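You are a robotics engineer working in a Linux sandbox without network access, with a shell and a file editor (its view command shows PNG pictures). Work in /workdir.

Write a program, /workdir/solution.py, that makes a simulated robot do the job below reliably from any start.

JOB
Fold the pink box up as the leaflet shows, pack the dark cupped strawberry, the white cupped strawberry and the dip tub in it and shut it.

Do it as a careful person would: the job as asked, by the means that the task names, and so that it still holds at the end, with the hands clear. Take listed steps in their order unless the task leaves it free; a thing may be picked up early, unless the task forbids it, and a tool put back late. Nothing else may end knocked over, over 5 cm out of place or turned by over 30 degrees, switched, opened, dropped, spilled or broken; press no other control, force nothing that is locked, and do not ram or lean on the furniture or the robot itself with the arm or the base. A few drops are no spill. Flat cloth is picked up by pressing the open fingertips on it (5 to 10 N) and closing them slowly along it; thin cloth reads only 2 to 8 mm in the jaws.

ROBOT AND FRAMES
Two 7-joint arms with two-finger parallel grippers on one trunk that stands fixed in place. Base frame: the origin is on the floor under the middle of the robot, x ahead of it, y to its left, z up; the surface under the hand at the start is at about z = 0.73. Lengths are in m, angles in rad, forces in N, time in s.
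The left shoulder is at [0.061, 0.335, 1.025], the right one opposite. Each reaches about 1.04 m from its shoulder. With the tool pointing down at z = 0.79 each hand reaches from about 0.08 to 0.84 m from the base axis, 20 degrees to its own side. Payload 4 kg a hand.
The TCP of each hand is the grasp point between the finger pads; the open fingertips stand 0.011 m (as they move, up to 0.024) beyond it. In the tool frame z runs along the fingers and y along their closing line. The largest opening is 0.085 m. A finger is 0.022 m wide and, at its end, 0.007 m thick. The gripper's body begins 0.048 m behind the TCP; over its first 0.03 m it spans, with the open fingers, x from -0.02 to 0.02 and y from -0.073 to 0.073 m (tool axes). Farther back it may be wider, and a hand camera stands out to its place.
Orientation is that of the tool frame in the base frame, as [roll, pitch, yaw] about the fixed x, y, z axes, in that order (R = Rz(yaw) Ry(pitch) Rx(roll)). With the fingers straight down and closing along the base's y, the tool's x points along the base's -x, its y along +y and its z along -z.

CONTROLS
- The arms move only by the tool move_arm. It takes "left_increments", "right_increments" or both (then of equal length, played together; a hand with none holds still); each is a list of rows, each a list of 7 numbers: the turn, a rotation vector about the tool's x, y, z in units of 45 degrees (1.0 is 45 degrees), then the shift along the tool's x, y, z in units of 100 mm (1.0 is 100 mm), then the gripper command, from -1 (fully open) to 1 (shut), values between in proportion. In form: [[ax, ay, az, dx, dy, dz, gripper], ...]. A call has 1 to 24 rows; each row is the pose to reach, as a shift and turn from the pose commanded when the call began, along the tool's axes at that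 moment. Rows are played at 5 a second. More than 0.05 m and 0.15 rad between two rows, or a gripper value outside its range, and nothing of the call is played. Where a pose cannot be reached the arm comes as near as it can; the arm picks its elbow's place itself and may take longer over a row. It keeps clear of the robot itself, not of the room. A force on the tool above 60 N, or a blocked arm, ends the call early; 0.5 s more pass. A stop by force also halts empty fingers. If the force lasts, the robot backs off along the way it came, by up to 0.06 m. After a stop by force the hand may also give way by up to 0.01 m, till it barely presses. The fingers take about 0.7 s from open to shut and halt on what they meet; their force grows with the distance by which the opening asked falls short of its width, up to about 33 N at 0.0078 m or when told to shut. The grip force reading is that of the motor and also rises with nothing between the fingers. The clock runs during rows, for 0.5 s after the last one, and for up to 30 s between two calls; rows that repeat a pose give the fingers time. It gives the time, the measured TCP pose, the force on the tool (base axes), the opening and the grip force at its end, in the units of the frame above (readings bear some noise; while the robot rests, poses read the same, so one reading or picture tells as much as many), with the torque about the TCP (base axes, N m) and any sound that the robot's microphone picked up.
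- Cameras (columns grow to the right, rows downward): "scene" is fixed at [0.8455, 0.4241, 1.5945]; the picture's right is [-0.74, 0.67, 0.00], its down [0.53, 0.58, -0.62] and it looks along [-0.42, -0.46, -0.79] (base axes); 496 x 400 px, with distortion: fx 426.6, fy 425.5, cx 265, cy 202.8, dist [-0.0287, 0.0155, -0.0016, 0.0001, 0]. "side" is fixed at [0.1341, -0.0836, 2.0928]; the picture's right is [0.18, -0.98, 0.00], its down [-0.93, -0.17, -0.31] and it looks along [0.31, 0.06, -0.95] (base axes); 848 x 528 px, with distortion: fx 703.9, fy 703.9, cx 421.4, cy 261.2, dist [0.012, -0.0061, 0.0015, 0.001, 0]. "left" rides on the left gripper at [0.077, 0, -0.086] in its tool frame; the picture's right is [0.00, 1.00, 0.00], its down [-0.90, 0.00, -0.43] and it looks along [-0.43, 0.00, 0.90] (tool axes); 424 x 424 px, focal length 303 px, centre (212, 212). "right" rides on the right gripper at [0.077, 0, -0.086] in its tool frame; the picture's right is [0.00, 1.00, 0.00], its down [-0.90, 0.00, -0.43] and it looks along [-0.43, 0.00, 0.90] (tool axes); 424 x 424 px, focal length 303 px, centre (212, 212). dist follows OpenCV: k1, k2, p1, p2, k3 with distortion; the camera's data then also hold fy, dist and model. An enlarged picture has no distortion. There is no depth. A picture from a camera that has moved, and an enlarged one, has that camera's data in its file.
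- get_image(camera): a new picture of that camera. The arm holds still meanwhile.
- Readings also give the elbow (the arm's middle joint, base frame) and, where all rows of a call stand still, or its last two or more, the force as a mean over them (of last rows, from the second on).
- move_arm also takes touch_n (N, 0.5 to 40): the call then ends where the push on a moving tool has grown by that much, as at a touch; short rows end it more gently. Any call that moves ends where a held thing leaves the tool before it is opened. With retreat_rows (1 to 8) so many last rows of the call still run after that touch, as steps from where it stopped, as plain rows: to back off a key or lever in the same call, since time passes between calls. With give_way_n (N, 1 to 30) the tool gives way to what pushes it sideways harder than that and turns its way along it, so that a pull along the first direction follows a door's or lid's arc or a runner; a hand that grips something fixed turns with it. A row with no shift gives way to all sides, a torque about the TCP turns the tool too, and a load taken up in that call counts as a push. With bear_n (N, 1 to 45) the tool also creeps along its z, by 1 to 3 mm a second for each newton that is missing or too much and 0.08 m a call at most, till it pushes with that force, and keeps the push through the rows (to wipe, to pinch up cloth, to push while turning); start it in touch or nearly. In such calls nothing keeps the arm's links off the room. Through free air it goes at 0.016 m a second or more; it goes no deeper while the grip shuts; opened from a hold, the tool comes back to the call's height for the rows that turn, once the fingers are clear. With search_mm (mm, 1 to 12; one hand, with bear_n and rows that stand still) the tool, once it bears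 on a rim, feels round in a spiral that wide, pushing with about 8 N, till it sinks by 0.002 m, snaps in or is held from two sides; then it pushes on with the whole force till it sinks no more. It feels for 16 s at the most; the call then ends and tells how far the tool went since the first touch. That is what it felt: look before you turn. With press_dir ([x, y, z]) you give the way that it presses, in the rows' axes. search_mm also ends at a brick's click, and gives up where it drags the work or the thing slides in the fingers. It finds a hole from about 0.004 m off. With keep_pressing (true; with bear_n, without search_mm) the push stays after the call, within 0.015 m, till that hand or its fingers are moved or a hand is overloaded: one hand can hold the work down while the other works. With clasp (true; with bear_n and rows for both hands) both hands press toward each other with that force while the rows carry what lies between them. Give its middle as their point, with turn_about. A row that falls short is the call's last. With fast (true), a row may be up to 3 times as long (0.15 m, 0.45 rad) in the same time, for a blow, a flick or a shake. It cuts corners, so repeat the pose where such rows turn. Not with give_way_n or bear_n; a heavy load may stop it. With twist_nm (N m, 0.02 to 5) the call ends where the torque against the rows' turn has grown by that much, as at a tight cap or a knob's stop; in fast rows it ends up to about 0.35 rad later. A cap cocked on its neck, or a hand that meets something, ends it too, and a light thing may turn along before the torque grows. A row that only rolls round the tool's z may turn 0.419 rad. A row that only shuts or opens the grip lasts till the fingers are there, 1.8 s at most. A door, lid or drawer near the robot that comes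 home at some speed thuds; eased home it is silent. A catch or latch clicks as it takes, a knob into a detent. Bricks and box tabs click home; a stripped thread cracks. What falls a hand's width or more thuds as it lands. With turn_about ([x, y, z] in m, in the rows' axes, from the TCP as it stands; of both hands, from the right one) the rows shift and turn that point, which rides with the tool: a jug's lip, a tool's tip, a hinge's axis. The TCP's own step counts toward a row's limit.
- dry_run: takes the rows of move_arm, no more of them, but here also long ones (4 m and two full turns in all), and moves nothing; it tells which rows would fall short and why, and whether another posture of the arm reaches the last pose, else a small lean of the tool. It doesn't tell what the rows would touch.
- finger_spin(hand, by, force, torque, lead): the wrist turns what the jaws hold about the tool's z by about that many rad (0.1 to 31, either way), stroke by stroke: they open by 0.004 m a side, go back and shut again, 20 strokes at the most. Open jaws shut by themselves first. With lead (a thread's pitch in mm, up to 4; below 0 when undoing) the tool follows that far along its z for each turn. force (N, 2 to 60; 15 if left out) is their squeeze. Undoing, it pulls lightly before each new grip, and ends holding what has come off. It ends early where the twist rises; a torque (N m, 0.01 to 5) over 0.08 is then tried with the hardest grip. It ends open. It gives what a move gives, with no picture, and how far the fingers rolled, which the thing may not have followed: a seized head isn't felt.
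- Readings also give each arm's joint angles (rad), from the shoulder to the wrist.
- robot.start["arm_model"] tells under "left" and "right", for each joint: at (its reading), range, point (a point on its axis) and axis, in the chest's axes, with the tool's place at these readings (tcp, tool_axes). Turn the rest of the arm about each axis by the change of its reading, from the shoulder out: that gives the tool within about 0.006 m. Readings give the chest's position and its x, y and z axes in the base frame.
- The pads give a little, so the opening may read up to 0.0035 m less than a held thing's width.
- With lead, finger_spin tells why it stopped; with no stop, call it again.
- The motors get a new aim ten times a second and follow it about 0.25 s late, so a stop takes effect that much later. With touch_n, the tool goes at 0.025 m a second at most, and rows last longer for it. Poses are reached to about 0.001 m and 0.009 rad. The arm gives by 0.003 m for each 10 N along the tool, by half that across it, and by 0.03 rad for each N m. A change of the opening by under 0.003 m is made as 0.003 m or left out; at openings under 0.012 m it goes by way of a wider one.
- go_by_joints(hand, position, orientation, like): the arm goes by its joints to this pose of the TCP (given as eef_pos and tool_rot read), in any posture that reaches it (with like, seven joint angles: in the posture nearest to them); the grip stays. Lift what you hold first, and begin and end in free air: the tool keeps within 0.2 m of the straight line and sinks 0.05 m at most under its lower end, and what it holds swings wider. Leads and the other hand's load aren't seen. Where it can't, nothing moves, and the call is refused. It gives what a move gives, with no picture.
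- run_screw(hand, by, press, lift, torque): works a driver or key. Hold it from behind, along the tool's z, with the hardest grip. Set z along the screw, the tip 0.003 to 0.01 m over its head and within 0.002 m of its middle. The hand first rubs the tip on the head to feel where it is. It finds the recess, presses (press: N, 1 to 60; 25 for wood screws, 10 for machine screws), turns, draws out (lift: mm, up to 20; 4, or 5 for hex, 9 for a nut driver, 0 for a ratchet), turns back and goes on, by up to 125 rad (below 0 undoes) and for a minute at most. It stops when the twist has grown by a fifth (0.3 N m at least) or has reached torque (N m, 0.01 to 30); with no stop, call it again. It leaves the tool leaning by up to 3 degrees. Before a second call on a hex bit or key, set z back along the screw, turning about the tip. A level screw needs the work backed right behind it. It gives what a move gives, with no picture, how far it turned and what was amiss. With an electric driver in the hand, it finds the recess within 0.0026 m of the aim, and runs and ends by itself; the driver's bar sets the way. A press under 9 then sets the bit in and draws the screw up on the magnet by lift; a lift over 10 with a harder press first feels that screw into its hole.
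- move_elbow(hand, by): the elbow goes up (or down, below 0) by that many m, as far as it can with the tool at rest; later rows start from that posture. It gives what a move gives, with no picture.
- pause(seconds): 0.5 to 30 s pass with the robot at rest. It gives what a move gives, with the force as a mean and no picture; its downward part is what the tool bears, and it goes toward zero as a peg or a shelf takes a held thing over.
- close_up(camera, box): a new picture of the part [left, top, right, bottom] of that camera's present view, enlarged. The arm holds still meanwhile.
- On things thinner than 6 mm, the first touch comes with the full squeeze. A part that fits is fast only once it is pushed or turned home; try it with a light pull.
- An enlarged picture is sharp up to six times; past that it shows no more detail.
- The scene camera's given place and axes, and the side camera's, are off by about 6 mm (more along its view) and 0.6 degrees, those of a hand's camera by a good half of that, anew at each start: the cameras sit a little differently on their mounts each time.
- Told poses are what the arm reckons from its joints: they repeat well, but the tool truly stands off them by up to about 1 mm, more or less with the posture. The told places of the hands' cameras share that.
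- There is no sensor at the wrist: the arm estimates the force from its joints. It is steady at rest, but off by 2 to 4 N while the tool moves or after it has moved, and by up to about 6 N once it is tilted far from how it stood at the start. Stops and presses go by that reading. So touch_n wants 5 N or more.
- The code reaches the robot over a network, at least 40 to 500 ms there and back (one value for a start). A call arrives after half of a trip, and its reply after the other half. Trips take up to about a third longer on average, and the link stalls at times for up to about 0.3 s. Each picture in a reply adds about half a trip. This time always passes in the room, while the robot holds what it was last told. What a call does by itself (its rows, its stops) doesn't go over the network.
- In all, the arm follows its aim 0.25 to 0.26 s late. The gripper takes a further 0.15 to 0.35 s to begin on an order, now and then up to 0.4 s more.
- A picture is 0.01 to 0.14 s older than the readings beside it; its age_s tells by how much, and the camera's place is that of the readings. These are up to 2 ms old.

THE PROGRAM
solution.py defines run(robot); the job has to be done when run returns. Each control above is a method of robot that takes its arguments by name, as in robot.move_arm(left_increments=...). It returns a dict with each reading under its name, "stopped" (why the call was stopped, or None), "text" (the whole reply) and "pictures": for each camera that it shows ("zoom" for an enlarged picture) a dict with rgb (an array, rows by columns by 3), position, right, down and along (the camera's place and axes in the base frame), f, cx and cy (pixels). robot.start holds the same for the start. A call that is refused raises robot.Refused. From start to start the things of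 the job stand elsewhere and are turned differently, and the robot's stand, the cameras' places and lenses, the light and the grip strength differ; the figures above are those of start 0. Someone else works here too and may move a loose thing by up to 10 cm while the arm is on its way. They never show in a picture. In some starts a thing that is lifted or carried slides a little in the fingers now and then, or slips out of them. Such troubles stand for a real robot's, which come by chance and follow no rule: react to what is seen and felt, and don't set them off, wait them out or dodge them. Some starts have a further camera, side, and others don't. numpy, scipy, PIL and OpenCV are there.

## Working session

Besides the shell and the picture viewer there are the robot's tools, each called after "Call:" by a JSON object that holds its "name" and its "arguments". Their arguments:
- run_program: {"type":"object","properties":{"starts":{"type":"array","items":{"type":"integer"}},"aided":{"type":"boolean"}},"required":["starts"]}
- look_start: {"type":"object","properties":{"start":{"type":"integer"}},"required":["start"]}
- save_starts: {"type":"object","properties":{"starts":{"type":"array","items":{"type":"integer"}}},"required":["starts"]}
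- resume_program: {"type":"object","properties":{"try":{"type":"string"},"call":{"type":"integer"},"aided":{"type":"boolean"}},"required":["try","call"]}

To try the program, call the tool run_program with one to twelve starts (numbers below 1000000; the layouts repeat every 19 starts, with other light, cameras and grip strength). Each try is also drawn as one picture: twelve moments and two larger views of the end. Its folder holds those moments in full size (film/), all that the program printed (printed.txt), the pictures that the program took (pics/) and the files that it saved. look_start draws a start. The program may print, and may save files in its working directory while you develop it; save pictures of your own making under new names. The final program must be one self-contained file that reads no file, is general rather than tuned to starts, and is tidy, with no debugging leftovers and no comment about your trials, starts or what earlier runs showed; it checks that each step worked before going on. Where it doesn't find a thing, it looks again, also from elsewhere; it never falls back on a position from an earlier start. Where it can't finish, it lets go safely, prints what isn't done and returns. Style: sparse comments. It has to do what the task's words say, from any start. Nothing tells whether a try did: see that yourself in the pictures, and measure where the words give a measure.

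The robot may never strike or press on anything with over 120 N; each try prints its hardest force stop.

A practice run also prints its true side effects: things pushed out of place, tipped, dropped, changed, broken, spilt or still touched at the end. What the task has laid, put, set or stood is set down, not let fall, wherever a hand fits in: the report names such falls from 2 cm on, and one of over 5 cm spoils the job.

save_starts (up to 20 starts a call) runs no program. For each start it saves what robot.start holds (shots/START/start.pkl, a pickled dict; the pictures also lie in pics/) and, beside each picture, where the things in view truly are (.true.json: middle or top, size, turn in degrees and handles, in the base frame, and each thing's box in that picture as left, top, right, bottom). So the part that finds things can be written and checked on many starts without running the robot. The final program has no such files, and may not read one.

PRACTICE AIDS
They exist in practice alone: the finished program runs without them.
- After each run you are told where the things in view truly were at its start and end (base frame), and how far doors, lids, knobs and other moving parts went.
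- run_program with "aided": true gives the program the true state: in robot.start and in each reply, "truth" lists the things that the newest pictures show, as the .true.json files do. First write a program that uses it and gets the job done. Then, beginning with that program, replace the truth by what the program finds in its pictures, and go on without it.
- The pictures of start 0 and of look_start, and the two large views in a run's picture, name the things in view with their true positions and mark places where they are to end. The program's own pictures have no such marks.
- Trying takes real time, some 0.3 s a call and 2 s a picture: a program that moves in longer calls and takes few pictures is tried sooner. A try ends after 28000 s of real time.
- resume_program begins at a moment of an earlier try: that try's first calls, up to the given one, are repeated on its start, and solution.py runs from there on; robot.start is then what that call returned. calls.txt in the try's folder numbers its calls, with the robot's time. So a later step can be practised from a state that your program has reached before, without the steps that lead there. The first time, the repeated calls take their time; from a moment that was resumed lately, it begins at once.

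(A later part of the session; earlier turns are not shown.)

```bash
cd /workdir && cat dev/job.py
```

```text
ROOM = Frame(0, 0, 0)
OTHER = {'left': 'right', 'right': 'left'}
# Places to look from: u, v, heading of the camera, height.
BEHIND, BEFORE, OVER_BOX = (0, 130, 450, 210), (0, -110, 270, 210), (0, -30, 270, 210)
OVER_LID, BEHIND_LID = (0, 200, 450, 210), (0, 300, 450, 290)
SURVEY = ((500, -330, 270, 310), (570, -270, 340, 290), (400, -330, 250, 290), (620, -290, 290, 270), (440, -120, 310, 300))
# Name, finder, length and width, height of the fingertips on it, place in the box.
THINGS = (('a strawberry', find_berries, (52, 41.6), 10, (50, 14)),
          ('a strawberry', find_berries, (52, 41.6), 10, (-50, 14)),
          ('the dip tub', find_tubs, (48, 48), 14, (0, -12)))
LID_HOLD = ('right', (-30, -27), (-10, -25))
RAISED = {'back': 41, 'lid': 14}
OPEN, TUCKED, SHUT = ({'back': back, 'lid': lid, 'left wing': wings, 'right wing': wings}
                      for back, lid, wings in ((45, 20, 58), (90, 60, 89), (90, 90, 89)))


class Job:
    def __init__(self, robot):
        self.robot, self.arms = robot, Arms(robot)
        self.box = self.room = self.placed = self.held_at = None
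        self.angles = {}
        self.mounts = {h: np.zeros(6) for h in HANDS}

    def tries(self, what, count=4):
        yield from range(count)
        raise Stuck(what)

    def attempt(self, move, *args):
        """Runs a move; if it is halted, opens the fingers a little and draws the working hands up."""
        arms = self.arms
        try:
            return move(*args) or False
        except Halt as why:
            print('Halted:', why)
            free = [h for h in HANDS if h not in arms.pressing]
            for h in free:
                p, R, _ = arms.aim[h]
                w = min(85, arms.opening(h) + 12 * (arms.last[h + '_gripper_force'] > 3))
                with suppress(Halt):
                    arms.move(**{h: [(p, R, w)]})
                    arms.move(step=10, **{h: [in_reach(h, (p + (0, 0, 0.03), R, w))]})
            return None

    def view(self, h, frame, spot):
        u, v, head, z = spot
        self.arms.go(min(z + 40, 230), **{h: frame.pose((u, v, z), head, w=85)})
        return View(self.robot.get_image(camera=h)['pictures'][h], self.mounts[h])

    def park(self, h):
        self.arms.go(260, **{h: ROOM.pose((420, 420, 290), 420, w=85) if h == 'left' else ROOM.pose((420, -300, 280), 300, w=85)})

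    def find_blank(self):
        """Finds the flat blank, and with it how each hand's camera sits on its mount."""
        views = seen = [View(picture) for picture in self.robot.start['pictures'].values()]
        spots = {'left': ((0, -80, 270, 160), (0, 230, 270, 200), (0, 230, 450, 140)),
                 'right': ((0, 90, 430, 160), (0, -100, 430, 200), (0, -110, 270, 140))}
        self.box = search(views, Frame(0.48, 0.03, 0), {}, 220, range(-48, 49, 8))
        self.park('right')
        for h in HANDS:
            for _ in self.tries('the blank is not found'):
                self.mounts[h][:] = 0
                views = [self.view(h, self.box, spot) for spot in spots[h]]
                rough = search(views, self.box, {}, 112, range(-24, 25, 8))
                self.box, _, share = fit(views, rough, {}, mounts=[self.mounts[h]], spans=(16, 8, 4, 3))
                self.report('cal', share)
                if share > 0.5:
                    seen = seen + views
                    break
                views = [views[-1], View(self.robot.get_image(camera='scene')['pictures']['scene'])]
                self.box = search(views, Frame(0.48, 0.03, 0), {}, 220, range(-48, 49, 8))
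            if h == 'left':
                self.arms.go(200, left=self.box.pose((0, 330, 210), 450, w=85))
        self.room = room_map(seen, self.box)

    def make_room(self):
        for _ in range(5):
            goal = best_place(self.room, self.box)
            if not goal:
                break
            let_go(self.arms)
            if self.attempt(slide, self.arms, self.box, goal) is not None:
                self.box = goal
            self.look('left', BEHIND)
        self.placed = self.box

    def look(self, h, spot, *guesses):
        """Finds the box anew, and measures the creases of whichever guess at their new angles fits best."""
        for n in self.tries('the box is not found again'):
            view, fits = self.view(h, self.box, spot + vec(0, 0, 0, 25 * n)), []
            for guess in guesses or [{}]:
                expected = {**self.angles, **guess}
                rough = search([view], self.box, expected, 112, range(-24, 25, 8))
                fits += [measure(view, place, expected, guess) for place in (self.box, fit([view], rough, expected, spans=(16, 8, 4))[0])]
            box, angles, share = max(fits, key=lambda found: found[2])
            moved = apart(box, self.box)
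            if share > 0.3:
                self.box, self.angles = box, angles
            self.report('look', share, *guesses)
            if share > 0.45 and moved < 25 or share > 0.3 and moved < 4:
                return view

    def steady(self, h, at, lean, spot, expect={}):
        """Has h hold the card down at a place, which the other hand checks from spot."""
        for _ in self.tries('the box cannot be held down'):
            if h not in self.arms.pressing or np.linalg.norm(self.box.local(self.held_at)[:2] - at) > 8:
                let_go(self.arms)
                self.look(OTHER[h], spot, expect)
                if apart(self.box, self.placed) > 30 and self.angles.get('back', 0) < 6:
                    self.make_room()
                    self.look(OTHER[h], spot)
                if self.attempt(hold, self.arms, self.box, h, at, 90 if h == 'left' else 270, lean) is None:
                    let_go(self.arms)
                    continue
                self.held_at = self.box.world((*at, 0))
                self.report('hold', self.box.R.T @ self.arms.force(h))
            self.look(OTHER[h], spot, expect)
            if np.linalg.norm(self.box.local(self.held_at)[:2] - at) <= 8:
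                return

    def raise_sides(self):
        for su, side in SIDES.items():
            name, held = side + ' side', ('right', (su * 15, -40), (0, -25), BEHIND)
            self.steady(*held)
            for n in self.tries(f'the {name} does not stay up'):
                flat = self.angles.get(name, 0) < 18
                self.attempt(raise_side, self.arms, self.box, 'left', su, flat * (12.5 + n), n % 2)
                self.steady(*held, {name: 90, side + ' back ear': -35, side + ' front ear': -35})
                if self.angles[name] > 88:
                    break

    def turn_ears(self):
        for h, sv, end, held in (('left', 1, 'back', ((0, -40), (0, -25), BEHIND)), ('right', -1, 'front', ((0, 32), (0, 25), BEFORE))):
            self.steady(OTHER[h], *held)
            for su in (sv, -sv):
                side, ear = SIDES[su] + ' side', f'{SIDES[su]} {end} ear'
                for _ in self.tries(f'the {ear} does not stay in'):
                    self.attempt(turn_ear, self.arms, self.box, h, su, sv, 180 - sv * 90, -75)
                    self.steady(OTHER[h], *held, {side: 84, ear: 90})
                    if self.angles[ear] > 60:
                        break
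        for su in (1, -1):
            side = SIDES[su] + ' side'
            for n in self.tries(f'the {side} does not stand upright'):
                self.attempt(nudge_side, self.arms, self.box, 'right', su, 2 * n)
                self.steady('left', *held, {side: 91})
                if self.angles[side] > 87 - n:
                    break

    def lock_front(self):
        held = ('left', (0, 32), (0, 25), BEFORE)
        for n in self.tries('the front wall does not stay up'):
            self.attempt(raise_front, self.arms, self.box, 'right', 7.5 + n)
            self.steady(*held, {'front': 45})
            if self.angles['front'] > 35:
                break
        for _ in self.tries('the front wall does not lock', 3):
            self.attempt(roll_front, self.arms, self.box, 'right')
            home = self.attempt(press_rim, self.arms, self.box, 'right') or self.attempt(press_rim, self.arms, self.box, 'right')
            self.angles.update(rim=90 * home, inner=89 * home)
            self.steady(*held, {'front': 89})
            if home and self.angles['front'] > 80:
                break

    def lid_angles(self, *names):
        return [max(0, self.angles.get(name, 0)) for name in ('back', 'lid', *names)]

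    def open_lid(self):
        self.steady(*LID_HOLD, OVER_LID)
        for n in self.tries('the lid does not stay up'):
            self.attempt(raise_lid, self.arms, self.box, 'left', *self.lid_angles(), 4 + n / 2)
            self.steady(*LID_HOLD, BEHIND_LID, RAISED)
            if self.angles['back'] > 26 and self.angles['back'] + self.angles['lid'] > 38:
                break

    def fold_lid(self):
        for su in (1, -1):
            wing = SIDES[su] + ' wing'
            for _ in self.tries(f'the {wing} does not stay folded'):
                self.attempt(fold_wing, self.arms, self.box, 'left', su, *self.lid_angles(wing))
                self.steady(*LID_HOLD, BEHIND_LID, {**RAISED, wing: 49})
                if self.angles[wing] > 38:
                    break
        for _ in self.tries('the flap does not stay folded'):
            if self.angles.get('flap', 0) < 68:
                self.attempt(fold_flap, self.arms, self.box, 'left', *self.lid_angles('flap'))
            self.attempt(push_lid, self.arms, self.box, 'left')
            self.steady(*LID_HOLD, BEHIND_LID, {**RAISED, 'flap': 85})
            if self.angles['flap'] >= 68 and self.angles['back'] > 33:
                break
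        let_go(self.arms)

    def inside(self, thing, margin=0):
        return (abs(self.box.local(thing.o)[:2]) < vec(95, 80) - margin).all()

    def contents(self):
        view = self.look('right', OVER_BOX)
        known = [t for t in find_berries(view, self.box, 76, 0.55) + find_tubs(view, self.box, 76) if self.inside(t, 20)]
        return known + find_lumps(view, self.box, known)

    def survey(self, finder, spot):
        """The things outside the box that show at the same place from two viewpoints, as prints on the leaflet do not."""
        middle = Frame(spot[0] / 1000, spot[1] / 1000 + 0.06, 0)
        seen = [t for t in finder(self.view('right', ROOM, spot), middle, 230) if not self.inside(t)]
        self.report('survey', [(t.o[:2] * 1000).round().tolist() for t in seen])
        if not seen:
            return []
        toward = bearing(np.mean([t.o for t in seen], 0) - middle.o)
        again = finder(self.view('right', ROOM, spot + vec(cosd(toward), sind(toward), 0, 0) * 80), seen[0], 170)
        self.report('again', [(t.o[:2] * 1000).round().tolist() for t in again])
        return [t for t in again if any(apart(t, other) < 6 for other in seen)]

    def grip_on(self, thing, swing):
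        """The turn of the hand for a thing: across it, or along the box's wall where it lies next to that."""
        middle = bearing(thing.o - SHOULDER['right']) - 55
        yaw = thing.yaw if swing is None else middle + swing
        if self.inside(thing, -50):
            yaw = self.box.yaw + 90 * np.argmax(abs(self.box.local(thing.o)[:2]) - (95, 80))
        return Frame(thing.x, thing.y, (yaw - middle + 90) % 180 - 90 + middle)

    def hover(self, finder, count, size):
        """Brings the open hand over the first of count things, looking again till it lies where it was seen."""
        for n, spot in enumerate(SURVEY + ((self.box.x * 1000, self.box.y * 1000 - 70, 300, 290),)):
            found, swing = self.survey(finder, spot), (0, 40, -40)[n % 3] if finder is find_tubs else None
            for _ in range(3 * (len(found) >= count or n > 2)):
                if not found:
                    break
                grip = self.grip_on(found[0], swing)
                found = sorted(finder(self.view('right', grip, (-25, 0, 0, 90)), grip, 45), key=lambda t: apart(t, grip))
                self.report('item', found, grip)
                if found and apart(found[0], grip) < 10:
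                    grip = self.grip_on(found[0], swing)
                    return grip, np.hypot(size[0] * sind(found[0].yaw - grip.yaw), size[1] * cosd(found[0].yaw - grip.yaw))
        return None, 0

    def free_place(self, wanted, taken):
        """The place in the box nearest to the wanted one where thing and fingers have room."""
        places = np.mgrid[-56:57:2, -24:27:2].reshape(2, -1).T
        room = np.min([np.ones(len(places))] + [np.hypot(*((places - self.box.local(t.o)[:2]) / (53, 65)).T) for t in taken], 0)
        return places[np.argmax(room - np.hypot(*(places - wanted).T) / 1000)]

    def carry(self, thing, place, width, z):
        """Takes a thing to a place in the box, or back where it stood if that is taken."""
        arms = self.arms
        grasp(arms, thing, width, z)
        try:
            for _ in self.tries('the box does not stay put'):
                box = self.box
                goal = Frame(*box.world((*place, 0))[:2], box.yaw)
                arms.go(z + 66, carrying=True, right=at_thing(goal, z + 60, width))
                self.look('left', BEHIND_LID)
                if apart(box, self.box) < 6 and abs(box.yaw - self.box.yaw) < 4:
                    break
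            if arms.move(touch_n=12, carrying=True, right=[at_thing(goal, z + 15, width)]) and arms.tip('right', goal)[2] > z + 25:
                arms.go(z + 66, carrying=True, right=at_thing(thing, z + 15, width))
        finally:
            set_down(arms, width, z)

    def pack(self):
        contents = self.contents()
        for i, (name, finder, size, z, wanted) in enumerate(THINGS):
            before = len(contents)
            for _ in self.tries(name + ' is not in the box'):
                place = self.free_place(wanted, contents)
                grip, width = self.hover(finder, sum(t[1] is finder for t in THINGS[i:]), size)
                if grip:
                    self.attempt(self.carry, grip, place, width, z)
                contents = self.contents()
                self.report('packed', [self.box.local(t.o)[:2] for t in contents])
                if len(contents) > max(before, i):
                    break

    def shut(self):
        arms, spot = self.arms, (0, -90, 270, 210)
        for _ in self.tries('the wings are not tucked in', 3):
            arms.go(250, right=self.box.pose((-130, -60, 250), 340))
            self.attempt(tuck_wings, arms, self.box, self.angles['back'], self.angles['lid'])
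            arms.go(250, left=self.box.pose((130, 200, 250), 380))
            self.look('right', spot, TUCKED, OPEN)
            if self.angles['back'] + self.angles['lid'] > 135:
                break
            arms.go(250, right=self.box.pose((-130, -160, 250), 340))
            self.look('left', BEHIND_LID, OPEN)
        for _ in self.tries('the lid is not shut', 3):
            home = self.attempt(shut_lid, arms, self.box, self.angles['lid'])
            self.look('left', (0, 170, 450, 170), SHUT, TUCKED)
            if home and self.angles['lid'] > 86 and min(self.angles['left wing'], self.angles['right wing']) > 45:
                break

    def report(self, *args):
        pass


def run(robot):
    job = Job(robot)
    steps = [('find the blank', job.find_blank), ('make room', job.make_room), ('raise the sides', job.raise_sides), ('turn the ears in', job.turn_ears),
             ('lock the front wall', job.lock_front), ('raise the lid', job.open_lid), ('fold wings and flap', job.fold_lid),
             ('pack the box', job.pack), ('shut the box', job.shut)]
    try:
        while steps:
            steps[0][1]()
            steps.pop(0)
    except (Stuck, Halt, robot.Refused) as why:
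        print(f'Stopped: {why}. Not done: {", ".join(name for name, _ in steps)}.')
    job.attempt(let_go, job.arms)
    for h in HANDS:
        job.attempt(job.park, h)
```

```bash
cd /workdir && cat dev/see.py dev/item.py dev/plan.py
```

```text
def band(v0, v1, half0, half1=None):
    half1 = half1 or half0
    return [(-half0, v0), (half0, v0), (half1, v1), (-half1, v1)]


# The blank as it lies flat: name -> (parent, a point on the crease, direction away from it, outline).
PANELS = {
    'base': (None, (0, 0), (0, 1), band(-76.5, 76.5, 91.5)),
    'front': ('base', (0, -76.5), (0, -1), band(-76.5, -125.7, 93)),
    'rim': ('front', (0, -125.7), (0, -1), band(-125.7, -132.4, 89.5)),
    'inner': ('rim', (0, -132.4), (0, -1), band(-132.4, -180.5, 89, 86)),
    'back': ('base', (0, 76.5), (0, 1), band(76.5, 125.8, 91.5)),
    'lid': ('back', (0, 125.8), (0, 1), band(125.8, 269, 87)),
    'flap': ('lid', (0, 269), (0, 1), band(269, 309, 81.5, 70.5)),
}
SIDES = {-1: 'left', 1: 'right'}
for su, name in SIDES.items():
    PANELS[name + ' side'] = ('base', (su * 91.5, 0), (su, 0), (band(-73.2, 73.2, 24.65) + vec(116.15, 0)) * (su, 1))
    for sv, end, ear in ((-1, 133.2, ' front ear'), (1, 129.7, ' back ear')):
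        outline = vec((94.5, 73.2), (139.3, 73.2), (139.3, end - 19), (129.3, end), (94.5, end))
        PANELS[name + ear] = (name + ' side', (0, sv * 73.2), (0, sv), outline * (su, sv))
    outline = vec((87, 131), (95, 133), (102, 137), (110, 145), (118, 156), (128.5, 176), (128.5, 246), (87, 261))
    PANELS[name + ' wing'] = ('lid', (su * 87, 0), (su, 0), outline * (su, 1))


def faces(angles, eye):
    """Outlines (box frame) of the panels' faces that an eye sees, with the creases at these angles."""
    placed, outlines = {None: (np.eye(3), vec(0, 0, 1.5))}, []
    for name, (parent, crease, out, outline) in PANELS.items():
        R, t = placed[parent]
        if angles.get(name):
            fold = turn(out[1] * angles[name], -out[0] * angles[name])
            R, t = R @ fold, t + R @ (np.eye(3) - fold)[:, :2] @ crease
        placed[name] = R, t
        points = np.asarray(outline) @ R[:, :2].T + t
        outlines.append(points + 1.5 * R[:, 2] * np.sign((eye - points[0]) @ R[:, 2]))
    return outlines


class View:
    """A picture, with the error of its camera's mount (mm, degrees; camera axes)."""

    def __init__(self, picture, mount=None):
        self.picture, self.mount = picture, np.zeros(6) if mount is None else mount
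        self.eye = np.array(picture['position'])
        self.axes = np.array([picture[k] for k in ('right', 'down', 'along')])
        rgb = np.asarray(picture['rgb'], np.float32)
        self.red, self.light = rgb[..., 0] - rgb[..., 1], np.log(rgb.mean(2) + 8)
        r, g, b = np.moveaxis(np.log(cv2.GaussianBlur(rgb, (0, 0), 1.3) + 8), 2, 0)
        self.green, self.redness = np.log(rgb[..., 1] + 16), np.log((rgb[..., 0] + 16) / (rgb[..., 1] + 16))
        magenta, lit = (r + b) / 2 - g, g > np.log(45)
        magenta -= np.percentile(cv2.blur(magenta, (7, 7))[lit], 2)
        # 1 on the pink card, -1 on the table, 0 on what may hide either.
        self.card = np.float32((magenta > 0.2) & (r > np.log(55))) - ((magenta < 0.06) & lit)

    def project(self, points):
        c = self.picture
        q = (points - self.eye) @ self.axes.T @ turn(*self.mount[3:]).T + self.mount[:3] / 1000
        x, y = np.moveaxis(q[..., :2] / np.maximum(q[..., 2:], 0.02), -1, 0)
        if c.get('dist') is not None:
            r2 = np.minimum(x * x + y * y, 1)
            x, y = vec(x, y) * (1 + r2 * (c['dist'][0] + r2 * c['dist'][1]))
        return np.stack([c['f'] * x + c['cx'], c.get('fy', c['f']) * y + c['cy']], -1) - 0.5

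    def read(self, image, pixels, outside=0.0):
        grid = np.float32(pixels).reshape(len(pixels), -1, 2)
        return cv2.remap(image, grid, None, cv2.INTER_LINEAR, borderValue=outside).reshape(pixels.shape[:-1])

    def cover(self, box, angles):
        mask = np.zeros(self.card.shape, np.uint8)
        for outline in faces(angles, box.local(self.eye)):
            cv2.fillConvexPoly(mask, np.int32(self.project(box.world(outline)) * 16), 1, shift=4)
        return np.float32(cv2.morphologyEx(mask, cv2.MORPH_CLOSE, np.ones((5, 5))))

    def mismatch(self, box, angles):
        """How many pixels show table where the model is, or card where it is not, away from its edge."""
        cover = cv2.blur(self.cover(box, angles), (5, 5))
        return np.sum((cover > 0.99) & (self.card < 0)) + np.sum((cover < 0.01) & (self.card > 0))

    def edges(self, box, angles, span):
        """Pairs points on the model's silhouette with the card's edge within span pixels."""
        outlines = faces(angles, box.local(self.eye))
        corners = np.concatenate(outlines)
        first = np.cumsum([0] + [len(o) for o in outlines])
        ends = np.concatenate([np.roll(np.arange(a, b), -1) for a, b in zip(first, first[1:])])
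        mix = []
        for i, j in enumerate(ends):
            n = int(np.linalg.norm(corners[j] - corners[i]) / 7)
            mix += [np.bincount((i, j), (1 - t, t), len(corners)) for t in (np.arange(n) + 0.5) / max(n, 1)]
        mix = np.array(mix)
        at = self.project(box.world(mix @ corners))
        start = np.argmax((mix > 0) & (mix[:, ends] > 0), 1)
        along = self.project(box.world(corners[ends[start]])) - self.project(box.world(corners[start]))
        along /= np.linalg.norm(along, axis=1, keepdims=True) + 1e-9
        cover = self.cover(box, angles)
        normal = along[:, ::-1] * (1, -1)
        side = self.read(cover, at - 2.5 * normal, np.nan) - self.read(cover, at + 2.5 * normal, np.nan)
        keep = np.abs(side) > 0.9
        mix, at, along, normal = mix[keep], at[keep], along[keep], normal[keep] * np.sign(side[keep, None])
        if not keep.any():
            return mix, at, normal, 0
        steps = np.arange(-span - 1, span + 1.1, 0.5)
        line = at[:, None] + steps[:, None] * normal[:, None]
        red = np.mean([self.read(self.red, line + k * along[:, None], np.nan) for k in range(-2, 3)], 0)
        drop = np.nan_to_num(red[:, :-4] - red[:, 4:])
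        peak = np.argmax(drop, 1)
        weight = np.maximum(drop - drop.max(1, keepdims=True) / 2, 0) * (abs(np.arange(drop.shape[1]) - peak[:, None]) <= 3)
        found = at + normal * (weight @ steps[2:-2] / (weight.sum(1) + 1e-9))[:, None]
        good = (drop.max(1) > 8) & (self.read(self.card, found - 3 * normal) > 0.5) & (self.read(self.card, found + 3 * normal) < 0.5)
        return mix[good], found[good], normal[good], len(at)


def fit(views, box, angles, free=(), mounts=(), spans=(12, 6, 3)):
    """Fits the box's place, the free creases and the listed mounts to the card's edges.
    Gives place, angles and the share of the silhouette that was found where it belongs."""
    def unpack(x):
        for i, mount in enumerate(mounts):
            mount[:] = x[3 + len(free) + 6 * i:][:6]
        return (Frame(box.x + x[0] / 1000, box.y + x[1] / 1000, box.yaw + x[2]),
                {**angles, **{name: angles.get(name, 0) + a for name, a in zip(free, x[3:])}})

    def misses(x):
        frame, now = unpack(x)
        gaps = [((view.project(frame.world(mix @ np.concatenate(faces(now, frame.local(view.eye))))) - found) * normal).sum(1)
                for view, (mix, found, normal, _) in zip(views, pairs)]
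        return np.concatenate(gaps)

    def cost(x):
        gaps = misses(x) * 4 / span
        return np.r_[np.sign(gaps) * np.sqrt(np.log1p(gaps ** 2)) * span / 4, x / spread]

    spread = np.r_[30, 30, 10, [5] * len(free), [4, 4, 4, 0.4, 0.4, 0.4] * len(mounts)]
    x = np.concatenate([np.zeros(3 + len(free)), *mounts])
    for span in spans:
        pairs = [view.edges(*unpack(x), span) for view in views]
        x = least_squares(cost, x, x_scale=spread, max_nfev=12).x
    hits = np.split(np.abs(misses(x)) < 1.5, np.cumsum([len(p[0]) for p in pairs]))
    return (*unpack(x), min(hit.sum() / max(p[3], 40) for hit, p in zip(hits, pairs)))


def search(views, around, angles, far, yaws):
    """The place within far mm and these turns where the model covers most card and least table."""
    points, chance = [], np.random.default_rng(0)
    for o in faces(angles, vec(0, 0, 1000)):
        for b, c in zip(o[1:], o[2:]):
            count = round(np.linalg.norm(np.cross(b - o[0], c - o[0])) / 400)
            points += list(chance.dirichlet((1, 1, 1), count) @ (o[0], b, c))
    for shifts, turns in ((np.arange(-far, far + 1, 14.0), yaws), (np.arange(-12, 13, 3.0), np.arange(-6, 7, 2))):
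        grid = np.stack(np.meshgrid(shifts, shifts, [0]), -1).reshape(-1, 1, 3) / 1000
        frames = [Frame(around.x, around.y, around.yaw + a) for a in turns]
        score = np.array([sum(v.read(v.card, v.project(f.world(points) + grid)).sum(1) for v in views) for f in frames])
        i, j = np.unravel_index(np.argmax(score), score.shape)
        around = Frame(*(around.o + grid[j, 0])[:2], frames[i].yaw)
    return around


def measure(view, box, angles, names):
    """As fit, but first tries each named crease at all its angles, with a leaning to the one expected."""
    for name in names:
        def merit(a):
            return -view.mismatch(box, {**angles, name: a}) - 1.5 * abs(a - angles[name])

        angles = {**angles, name: max(np.arange(-70 if 'ear' in name else 0, 111, 5.0), key=merit)}
    return fit([view], box, angles, list(names))


def blur(image, sigma):
    return cv2.GaussianBlur(image, (0, 0), sigma)


def shifted(image, x, y):
    return cv2.warpAffine(image, np.float32([[1, 0, -x], [0, 1, -y]]), image.shape[::-1], borderValue=np.nan)


def top_view(view, image, around, z, far):
    """The picture laid on the plane at height z, one pixel a millimetre."""
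    steps = np.arange(-far, far + 1.0)
    return view.read(image, view.project(around.world(np.stack(np.meshgrid(steps, steps, [z]), -1)[:, :, 0])), np.nan)


def peak(score, around):
    row, column = np.unravel_index(np.argmax(np.nan_to_num(score)), score.shape)
    far = len(score) // 2
    return Frame(*around.world((column - far, row - far, 0))[:2], around.yaw), score[row, column], (row, column)


def find_tubs(view, around, far):
    """Finds the tub's pale lid by its edge and the red ring that is printed on it."""
    def rings(image, radii):
        top = blur(top_view(view, image, around, 35, far + 28), 0.8)
        return np.array([[shifted(top, r * cosd(a), r * sind(a)) for a in range(0, 360, 15)] for r in radii])

    def stands_out(step, inside, outside, grain):
        return np.clip(step / (abs(inside - outside) + abs(inside - np.roll(inside, 1, 0)) + grain), -1, 1).mean(0)

    inside, on, outside, beyond = rings(view.green, (15.5, 18.5, 21.5, 27))
    score = 0.35 * stands_out((inside + outside) / 2 - on, inside, outside, 0.01) + 0.3 * stands_out(outside - beyond, inside, outside, 0.05)
    inside, on, outside = rings(view.redness, (15.5, 18.5, 21.5))
    tub, best, _ = peak(blur(score + 0.35 * stands_out(on - np.maximum(inside, outside), inside, outside, 0.008), 0.6), around)
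    return [tub] if best > 0.34 else []


def ovals(view, around, far, yaws):
    """How much of a cup's oval about each place is darker within than without, or of another tint."""
    light, red, card = (top_view(view, image, around, 18, far + 32) for image in (view.green, view.redness, view.card))
    light, body, ground, sign = blur(light, 0.8), blur(red, 2.5), blur(red, 1.2), np.where(blur(card, 1.5) > 0.5, -1.0, 1.0)

    def step(yaw, a):
        def at(image, r):
            return shifted(image, *(turn(z=yaw) @ ((26 + r) * cosd(a), (21 + r) * sind(a), 0))[:2])

        return np.clip(np.maximum((at(light, 2) - at(light, -2)) / 0.5, (at(body, -5) - at(ground, 3)) * at(sign, 5) / 0.2), 0, 1)

    return blur(np.max([np.mean([step(yaw, a) for a in range(0, 360, 15)], 0) for yaw in yaws], 0), 1)[32:-32, 32:-32]


def find_berries(view, around, far, least=0.63):
    """The cupped berries in sight, darkest first; each frame's x runs along its berry, across the stripes."""
    score, found = ovals(view, around, far, range(0, 180, 30)), []
    radius, tubs = np.hypot(*np.mgrid[-32:33, -32:33]), find_tubs(view, around, far + 20)
    for _ in range(8):
        berry, best, (row, column) = peak(score, around)
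        cv2.circle(score, (int(column), int(row)), 30, 0, -1)
        if not best > least - 0.07:
            break
        light, red = (blur(top_view(view, image, berry, 30, 32), 0.8) for image in (view.green, view.redness))
        slopes = [(dx + 1j * dy)[radius < 14] for dy, dx in (np.gradient(light / 4), np.gradient(red))]
        grain = sum((s * s / (abs(s * s) + 1e-4)).mean() for s in slopes) / 2
        if not abs(grain) > 0.19 or any(apart(tub, berry) < 32 for tub in tubs):
            continue
        berry = Frame(berry.x, berry.y, berry.yaw + np.angle(grain, deg=True) / 2)
        berry, best, _ = peak(ovals(view, berry, 8, [0]), berry)
        darkness = 5 * red[radius < 14].mean() - np.median(light[radius < 14]) + np.nanmedian(light[radius > 30])
        if best > least:
            found.append((-darkness, len(found), berry))
    return [berry for *_, berry in sorted(found)]


def find_lumps(view, box, known):
    """What else lies in the box, such as a thing that has tipped over; the bare floor shows no fine detail."""
    top, found = top_view(view, view.green, box, 18, 90), []
    floor = np.pad(np.ones((111, 157)), ((32, 38), (12, 12)))
    for _ in range(3):
        for thing in known + found:
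            cv2.circle(floor, tuple(int(x) + 90 for x in box.local(thing.o)[:2]), 34, 0, -1)
        lump, share, _ = peak(cv2.blur((abs(blur(top, 1) - blur(top, 2.5)) > 0.06) * floor, (37, 37)), box)
        found += [lump] * int(share > 0.2)
    return found


# Where the wrists come nearest to and farthest from their shoulders while they work on the box.
WRISTS = {'left': ((-135, 70, 330), (-114, 330, 400), (25, 590, 240), (25, -60, 520), (50, -50, 200), (200, 25, 410)),
          'right': ((-135, -70, 330), (140, -90, 340), (15, 37, 310))}


def room_map(views, box):
    """How far (mm) each place, in 4 mm cells from (0, -600), lies from the nearest that is not known to be bare table."""
    cells = np.stack(np.meshgrid(np.arange(250), np.arange(300), [0]), -1)[:, :, 0] * 0.004 + (0, -0.6, TABLE)
    bare = np.uint8(np.any([view.read(view.card, view.project(cells)) < -0.9 for view in views], 0))
    for outline in faces({}, vec(0, 0, 1000)):
        cv2.fillConvexPoly(bare, np.int32((box.world(outline)[:, :2] + (0, 0.6)) * 250 + 0.5), 1)
    bare = cv2.morphologyEx(cv2.medianBlur(bare, 3), cv2.MORPH_CLOSE, np.ones((5, 5)))
    return (cv2.distanceTransform(bare, cv2.DIST_L2, 5) - cv2.distanceTransform(1 - bare, cv2.DIST_L2, 5)) * 4


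def best_place(room, box):
    """A place near the box's own with room for the fingers all round and both arms in reach; None if its own will do."""
    rim = np.concatenate([np.linspace(a, b, int(np.linalg.norm(a - b) / 25), endpoint=False)
                          for o in faces({}, vec(0, 0, 1000)) for a, b in zip(o, np.roll(o, 1, 0))])
    weight = np.where(rim[:, 0] < -80, 0.03, 0.5)

    def cost(frame, shifts):
        cells = np.float32((frame.world(rim)[:, :2] + shifts[:, None, :2] + (0, 0.6)) * 250)
        total = np.maximum(32 - cv2.remap(room, cells, None, cv2.INTER_LINEAR), 0) ** 2 @ weight
        for h, points in WRISTS.items():
            far = np.linalg.norm(frame.world(points) + shifts[:, None] - SHOULDER[h], axis=2) * 1000
            total += (4 * np.maximum(298 - far, 0) ** 2 + 0.3 * np.maximum(far - 695, 0) ** 2).sum(1)
        return total + (shifts ** 2).sum(1) * 1e4 + 0.1 * (frame.yaw - box.yaw) ** 2

    steps = np.arange(-0.14, 0.141, 0.008)
    shifts = np.stack(np.meshgrid(steps, steps, [0]), -1).reshape(-1, 3)
    frames = [Frame(box.x, box.y, yaw) for yaw in range(-15, 26, 5)]
    costs = np.array([cost(frame, shifts) for frame in frames])
    i, j = np.unravel_index(np.argmin(costs), costs.shape)
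    print('   place', round(cost(box, np.zeros((1, 3)))[0]), round(costs[i, j]), shifts[j, :2] * 1000, frames[i].yaw)
    if cost(box, np.zeros((1, 3)))[0] > costs[i, j] + 400:
        return Frame(*(box.o + shifts[j])[:2], frames[i].yaw)
```

```bash
cd /workdir && cat dev/dbg.py dev/clear.py dev/clear2.py dev/xlib.py dev/b.sh dev/lg.sh dev/ed.py; ls runs | tail -30
```

```text
import pickle, builtins
from PIL import Image
np.set_printoptions(precision=1, suppress=True, linewidth=170)
def print(*a):
    with open('log.txt','a') as f: builtins.print(*a,file=f)
    if str(a[0]).startswith(('Stopped','Halted')): builtins.print(*a)
KNOWN=('stops so far','time','left','right','chest')
def _note(self):
    for l in self.last['text'].split('\n'):
        if (not l.startswith(KNOWN) or 'hand' in l[:12]) and 'hardest press' not in l: print('   >>',self.last['time'],l[:110])
Arms.note=_note
PIV={'pink box back wall':(0,76.5),'pink box front wall':(0,-76.5),'pink box left side':(-91.5,0),'pink box right side':(91.5,0)}
def true_box(truth,prev=None):
    A=[];Bq=[]
    th={t['name']:t for t in truth}
    for n,q in PIV.items():
        if n in th: A.append(q); Bq.append(th[n]['pivot'][:2])
    if 'pink box' in th: A.append((0,0)); Bq.append(th['pink box']['centre'][:2])
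    for n,q in (('pink box lid',125.8),('pink box lid flap',269)):
        if n in th and abs(th[n]['pivot'][2]-0.7315)<0.002: A.append((0,q)); Bq.append(th[n]['pivot'][:2])
    if len(A)<2: return prev
    A=np.array(A)/1000;Bq=np.array(Bq); a=A-A.mean(0); b=Bq-Bq.mean(0)
    yaw=np.arctan2((a[:,0]*b[:,1]-a[:,1]*b[:,0]).sum(),(a*b).sum())
    c=Bq.mean(0)-turn(z=np.degrees(yaw))[:2,:2]@A.mean(0)
    return Frame(c[0],c[1],np.degrees(yaw))
def snap(): pass
NAMES={'front wall':'front','wall top':'rim','inner wall':'inner','back wall':'back','lid flap':'flap','left lid wing':'left wing','right lid wing':'right wing'}
def short(n): return ''.join(w[0] for w in n.split()) if ' ' in n else n
LAST={}; NV=[0]
_view=Job.view
def view_(self,h,frame,spot):
    get=self.robot.get_image
    class R:
        def get_image(_,camera):
            r=get(camera=camera); LAST['truth']=r.get('truth'); NV[0]+=1
            pickle.dump(dict(pic=dict(r['pictures'][camera]),hand=h,truth=r.get('truth'),mount=self.mounts[h].copy(),angles=dict(self.angles),box=self.box and (self.box.x,self.box.y,self.box.yaw),time=r.get('time')),open(f'v{NV[0]:03d}.pkl','wb'))
            return r
    robot=self.robot; self.robot=R()
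    try: return _view(self,h,frame,spot)
    finally: self.robot=robot
Job.view=view_
def report_(self,what,*a):
    T=LAST.get('truth') or []; head=f"{self.arms.last['time']:.0f} v{NV[0]} {what}"
    if what in('look','cal'):
        tb=true_box(T); ta={NAMES.get(t['name'][9:],t['name'][9:]):t['now'] for t in T if 'now' in t}
        e=np.r_[tb.local(self.box.o)[:2],self.box.yaw-tb.yaw] if tb else ''
        ex=a[1] if len(a)>1 else {}
        mv=np.r_[LAST['b'].local(self.box.o)[:2],self.box.yaw-LAST['b'].yaw] if 'b' in LAST else np.zeros(3); LAST['b']=self.box
        print(head,f'{a[0]:.2f}',f'MOVED {mv}' if abs(mv).max()>5 else '','err',e,' '.join(f"{short(n)}={self.angles.get(n,0):.0f}/{ta.get(n,np.nan):.0f}" for n in PANELS if n in ex or abs(ta.get(n,self.angles.get(n,0))-self.angles.get(n,0))>4))
    elif what=='item':
        things=[t for t in T if 'straw' in t['name'] or 'dip' in t['name']]
        for f in a[0][:1]:
            if things:
                t=min(things,key=lambda t:np.linalg.norm(f.o[:2]-t['centre'][:2])); print(head,t['name'],'err',f.local(t['centre'])[:2],round((f.yaw-t['yaw'])%180-90),'step',round(apart(f,a[1]),1))
            else: print(head,f.o*1000,round(f.yaw),'step',round(apart(f,a[1]),1))
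        if not a[0]: print(head,'none')
    else: print(head,*a)
Job.report=report_
_go=Arms.go
def go_(self,*a,**k):
    _go(self,*a,**k)
    for h in HANDS:
        if h in k and np.linalg.norm(self.pose(h)[0]-self.aim[h][0])>0.0018: print('   trim',h,(self.pose(h)[0]-self.aim[h][0])*1000)
Arms.go=go_
import sys
TRACK=[]; _inc=Arms.increments; PEND={}
def inc_(self,h,way):
    PEND[h]=way; PEND['before']={k:(self.pose(k),np.array(self.last[k+'_elbow'])) for k in HANDS}
    return _inc(self,h,way)
Arms.increments=inc_
def note2(self):
    _note(self)
    f=sys._getframe(1); names=[]
    while f: names.append(f.f_code.co_name+':'+str(f.f_lineno)); f=f.f_back
    names=[n for n in names if n.split(':')[0] not in('move','go','go_','attempt','view','view_','lower')][:2]
    with open('track.pkl','ab') as o: pickle.dump((self.last['time'],names,dict(PEND),{k:(self.pose(k),np.array(self.last[k+'_elbow'])) for k in HANDS}),o)
    PEND.clear()
    for l in self.last['text'].split('\n'):
        if 'leant' in l: builtins.print(self.last['time'],l)
Arms.note=note2
import sys,glob,pickle,numpy as np
from scipy.spatial.transform import Rotation
SH={'left':np.array([0.061,0.335,1.025]),'right':np.array([0.061,-0.335,1.025])}
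def basis(h,w):
    n=w-SH[h]; d=np.linalg.norm(n); n=n/d; up=np.array([0,0,1.])-n*n[2]; up/=np.linalg.norm(up); return d,n,up,np.cross(n,up)
def wrist(p,R): return p-R[:,2]*0.312
def swivel(h,pose,e):
    d,n,up,s=basis(h,wrist(*pose)); return np.arctan2((e-SH[h])@s,(e-SH[h])@up)
def spheres(h,p,R,sw):
    w=wrist(p,R); d,n,up,s=basis(h,w); a=(0.421**2-0.314**2+d*d)/(2*d); r=np.sqrt(max(0.421**2-a*a,0))
    e=SH[h]+n*a+r*(up*np.cos(sw)+s*np.sin(sw))
    P=np.r_[np.linspace(SH[h],e,15),np.linspace(e,w,12),np.linspace(w,p-R[:,2]*0.075,10),[p+R@(0.077,0,-0.086),p+R@(0.055,0.025,-0.165),p+R@(0.055,-0.025,-0.165),p+R@(0,0.035,-0.05),p+R@(0,-0.035,-0.05),p]]
    return P,np.r_[[0.05]*15,[0.046]*12,[0.046]*7,[0.04]*3,0.028,0.025,0.025,0.025,0.025,0.02]
PART=['upper']*15+['fore']*12+['wrist']*7+['grip']*3+['cam']*3+['finger']*3
def load(d):
    with open(d+'/track.pkl','rb') as f:
        while True:
            try: yield pickle.load(f)
            except EOFError: return
if __name__=='__main__':
  lim=float(sys.argv[2]) if len(sys.argv)>2 else 40
  for d in sorted(glob.glob('/workdir/runs/'+sys.argv[1]+'*')):
    best={}
    for t,names,pend,after in load(d):
        n=max(len(pend[h]) for h in SH if h in pend)
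        sw={h:(swivel(h,*pend['before'][h]),swivel(h,*after[h])) for h in SH}
        for i in range(n):
            S=[spheres(h,*(pend[h][i][:2] if h in pend and i<n-1 else after[h][0]),sw[h][0]+(sw[h][1]-sw[h][0])*(i+1)/n) for h in SH]
            D=np.linalg.norm(S[0][0][:,None]-S[1][0],axis=2)-S[0][1][:,None]-S[1][1]
            a,b=np.unravel_index(D.argmin(),D.shape); key=names[0].split(':')[0]+('<'+names[1].split(':')[0] if names[0].startswith(('look','hold')) else '')
            if D.min()*1000<min(lim,best.get(key,(1e9,))[0]): best[key]=(D.min()*1000,f'{PART[a]}/{PART[b]} t{t:.0f} r{i+1}/{n}')
    print(d.split('/')[-1],' | '.join(f'{k} {v[0]:.0f} {v[1]}' for k,v in best.items()))
exec(open('/workdir/dev/clear.py').read().split("if __name__")[0])
for d in sorted(glob.glob('/workdir/runs/'+sys.argv[1]+'*')):
    print(d[-14:])
    for t,names,pend,after in load(d):
        if not names[0].startswith(sys.argv[2]): continue
        n=max(len(pend[h]) for h in SH if h in pend)
        sw={h:(swivel(h,*pend['before'][h]),swivel(h,*after[h])) for h in SH}; out=[]
        for i in range(n):
            S=[spheres(h,*(pend[h][i][:2] if h in pend and i<n-1 else after[h][0]),sw[h][0]+(sw[h][1]-sw[h][0])*(i+1)/n) for h in SH]
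            D=np.linalg.norm(S[0][0][:,None]-S[1][0],axis=2)-S[0][1][:,None]-S[1][1]; out.append(round(D.min()*1000))
        if min(out)<60: print('  ',round(t),{h[0]:np.degrees(sw[h]).round().astype(int).tolist() for h in SH},out[-16:])
def shot(robot,box,name,at=(0,40,90),size=0.17,which=('scene',)):
    out=[]
    for cam in which:
        if cam not in CAMS: continue
        v=CAMS[cam]; c=v.project(box.world(at)); r=size*v.picture['f']/np.linalg.norm(box.world(at)-v.eye)
        H,W=v.card.shape
        res=robot.close_up(camera=cam,box=[int(max(0,c[0]-r)),int(max(0,c[1]-r)),int(min(W,c[0]+r)),int(min(H,c[1]+r))])
        Image.fromarray(np.asarray(res['pictures']['zoom']['rgb'],np.uint8)).save(f'{name}_{cam}.png')
        T=res.get('truth') or []
        tb=true_box(T)
        print('   ',name,cam,np.r_[box.local(tb.o)[:2],tb.yaw-box.yaw] if tb else '',' '.join(f"{short(t['name'][9:])}={t['now']:.0f}" for t in T if 'now' in t and any(k in t['name'] for k in ('lid','back wall','side'))))
CAMS={}
def cams(robot):
    for cam in ('scene','side'):
        with suppress(Exception): CAMS[cam]=View(robot.get_image(camera=cam)['pictures'][cam])
def restore(robot,run,n):
    job=Job(robot)
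    for i in range(1,n+1):
        d=pickle.load(open(f'/workdir/runs/{run}/v{i:03d}.pkl','rb')); job.mounts[d['hand']][:]=d['mount']
    job.box=Frame(*d['box']); job.angles=d['angles']
    return job
def truth(robot,box,name,**k):
    cams(robot) if not CAMS else 0; shot(robot,box,name,**k)
cd /workdir; cat dev/core.py dev/see.py dev/item.py dev/plan.py dev/fold.py dev/job.py dev/dbg.py $1 > solution.py; python3 -m py_compile solution.py; date +%T
# condensed logs: sh dev/lg.sh RUN [width]
for d in /workdir/runs/$1*; do echo == $(basename $d); sed -E 's/  +/ /g; s/\[ /[/g; s/ rim=90\/[78].//; s/ inner=89\/[91]...?//' $d/log.txt | grep -vE "look 0.[6-9]. ?err [^=]*$| cal 0.[6-9]|hold \[| bent | pinch | down | slide | edge | lifted |as much as was asked| trim " | sed -E 's/ err \[[^]]*\]//' | cut -c1-${2:-110}; done
def sub(f,a,b):
    f='/workdir/dev/'+f; s=open(f).read(); assert s.count(a)==1,(f,a,s.count(a)); open(f,'w').write(s.replace(a,b))
074_start6655
074_start7606
074_start8557
075_start9508
075_start9509
075_start9510
075_start9511
075_start9512
075_start9513
075_start9514
075_start9515
075_start9516
075_start9517
075_start9518
075_start9521
076_start9512
077_start9512
078_start9512
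079_start9510
079_start9512
080_start9510
081_start9510
082_start9510
083_start9512
084_start2851
084_start3802
084_start9508
084_start9510
084_start9511
084_start9515
```

```bash
cd /workdir && python3 dev/clear.py 084 45; python3 dev/clear2.py 084 fold_flap; python3 dev/clear2.py 084 tuck_wings
```

```text
084_start2851 raise_side 41 grip/grip t64 r3/3 | roll_front 23 grip/finger t279 r24/24 | fold_flap 20 fore/wrist t432 r24/24 | tuck_wings -30 upper/fore t581 r9/13 | shut_lid 39 finger/finger t612 r2/8
084_start3802 raise_side 41 grip/grip t149 r2/3 | roll_front 23 grip/finger t395 r24/24 | fold_flap 32 fore/wrist t560 r24/24 | tuck_wings -10 upper/fore t728 r9/13 | shut_lid 39 finger/finger t763 r2/8
084_start9508 raise_side 40 grip/grip t79 r3/3 | roll_front 24 grip/finger t321 r24/24 | fold_flap -8 fore/wrist t487 r24/24 | tuck_wings -36 upper/fore t650 r6/13 | shut_lid 39 finger/finger t684 r2/8
084_start9510 raise_side 40 grip/grip t122 r4/4 | roll_front 23 grip/finger t370 r24/24 | fold_flap 25 fore/wrist t552 r1/10 | tuck_wings -21 upper/fore t723 r6/13 | shut_lid 39 finger/finger t758 r2/8
084_start9511 raise_side 42 grip/grip t72 r2/2 | roll_front 23 grip/finger t356 r24/24 | fold_flap 13 fore/wrist t511 r24/24 | tuck_wings -35 upper/fore t651 r9/13 | shut_lid 39 finger/finger t681 r9/10
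084_start9515 raise_side 40 grip/grip t120 r2/3 | roll_front 22 grip/finger t303 r24/24 | fold_flap 16 fore/wrist t464 r24/24 | tuck_wings -20 upper/fore t651 r6/13 | shut_lid 39 finger/finger t686 r2/8
/084_start2851
   432 {'l': [-5, 23], 'r': [17, 17]} [257, 250, 243, 236, 229, 222, 216, 202, 176, 148, 147, 119, 93, 66, 42, 20]
   439 {'l': [23, 7], 'r': [17, 17]} [22, 41, 61, 82, 103, 124, 146, 168, 190, 202]
/084_start3802
   560 {'l': [-19, 20], 'r': [34, 34]} [256, 249, 242, 235, 228, 222, 216, 201, 175, 148, 148, 122, 96, 74, 53, 32]
   567 {'l': [20, 7], 'r': [34, 34]} [33, 50, 67, 85, 104, 125, 145, 165, 183, 201]
/084_start9508
   487 {'l': [10, 55], 'r': [18, 18]} [255, 248, 241, 234, 227, 220, 206, 179, 151, 124, 121, 92, 65, 39, 14, -8]
   495 {'l': [55, 37], 'r': [18, 18]} [-6, 13, 34, 55, 78, 101, 122, 145, 167, 189]
/084_start9510
   544 {'l': [-11, 29], 'r': [13, 13]} [256, 249, 242, 235, 228, 221, 215, 201, 177, 149, 149, 122, 96, 70, 46, 25]
   552 {'l': [29, 14], 'r': [13, 13]} [25, 44, 64, 84, 105, 126, 147, 169, 191, 202]
/084_start9511
   511 {'l': [-10, 30], 'r': [15, 15]} [259, 252, 244, 237, 230, 223, 217, 204, 178, 149, 148, 119, 91, 64, 38, 13]
   518 {'l': [30, 13], 'r': [15, 15]} [17, 37, 58, 80, 102, 124, 147, 169, 192, 203]
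/084_start9515
   464 {'l': [-8, 34], 'r': [20, 20]} [257, 250, 243, 236, 229, 222, 216, 202, 177, 150, 148, 119, 92, 65, 38, 16]
   471 {'l': [34, 17], 'r': [20, 20]} [17, 37, 59, 80, 102, 124, 146, 169, 191, 203]
/084_start2851
   581 {'l': [11, -49], 'r': [-10, -18]} [168, 135, 102, 64, 23, -17, -21, -26, -30, -21, -13, -6, -2]
   584 {'l': [-49, -48], 'r': [-18, -18]} [3, 8, 12, 16, 20, 25, 29, 33, 38, 43, 42]
   587 {'l': [-48, -48], 'r': [-18, -15]} [46, 49, 52, 55, 59, 62, 66, 69, 74, 78, 83, 87, 89, 90, 89, 91]
/084_start3802
   728 {'l': [7, -13], 'r': [-9, -27]} [195, 159, 118, 75, 33, -10, -9, -10, -10, -9, -7, -5, -2]
   732 {'l': [-13, -12], 'r': [-27, -27]} [-1, 0, 2, 4, 6, 9, 12, 16, 19, 22, 20]
   735 {'l': [-12, -13], 'r': [-27, -21]} [26, 31, 36, 40, 45, 49, 54, 60, 66, 71, 77, 82, 88, 89, 91]
/084_start9508
   650 {'l': [34, 8], 'r': [7, 10]} [144, 107, 71, 36, 0, -36, -25, -15, -5, -6, -6, -5, 0]
   653 {'l': [8, 7], 'r': [10, 11]} [-1, -1, 0, 1, 3, 5, 8, 11, 14, 18, 18]
   657 {'l': [7, 7], 'r': [11, 8]} [21, 23, 27, 30, 33, 37, 41, 45, 49, 54, 58, 63, 67, 71, 75]
/084_start9510
   723 {'l': [12, 2], 'r': [10, 16]} [190, 150, 110, 66, 22, -21, -19, -17, -13, -15, -16, -17, -15]
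   726 {'l': [2, 2], 'r': [16, 16]} [-14, -13, -11, -10, -8, -5, -2, 1, 4, 8, 7]
   730 {'l': [2, 1], 'r': [16, 12]} [12, 16, 20, 24, 28, 32, 37, 42, 47, 53, 58, 64, 69, 73, 78]
/084_start9511
   651 {'l': [16, -21], 'r': [18, 19]} [163, 126, 91, 51, 10, -23, -26, -29, -35, -30, -25, -20, -15]
   654 {'l': [-21, -19], 'r': [19, 20]} [-14, -12, -9, -6, -2, 2, 6, 10, 14, 18, 15]
   658 {'l': [-19, -21], 'r': [20, 16]} [21, 24, 27, 31, 34, 38, 42, 47, 51, 56, 61, 66, 71, 75, 79]
/084_start9515
   651 {'l': [16, -6], 'r': [-11, -14]} [179, 142, 105, 63, 22, -20, -17, -13, -10, -9, -8, -7, -3]
   654 {'l': [-6, -6], 'r': [-14, -13]} [-2, -1, 0, 2, 4, 7, 10, 13, 17, 20, 20]
   658 {'l': [-6, -7], 'r': [-13, -10]} [24, 28, 32, 36, 40, 44, 49, 54, 59, 65, 70, 75, 80, 85, 90]
```

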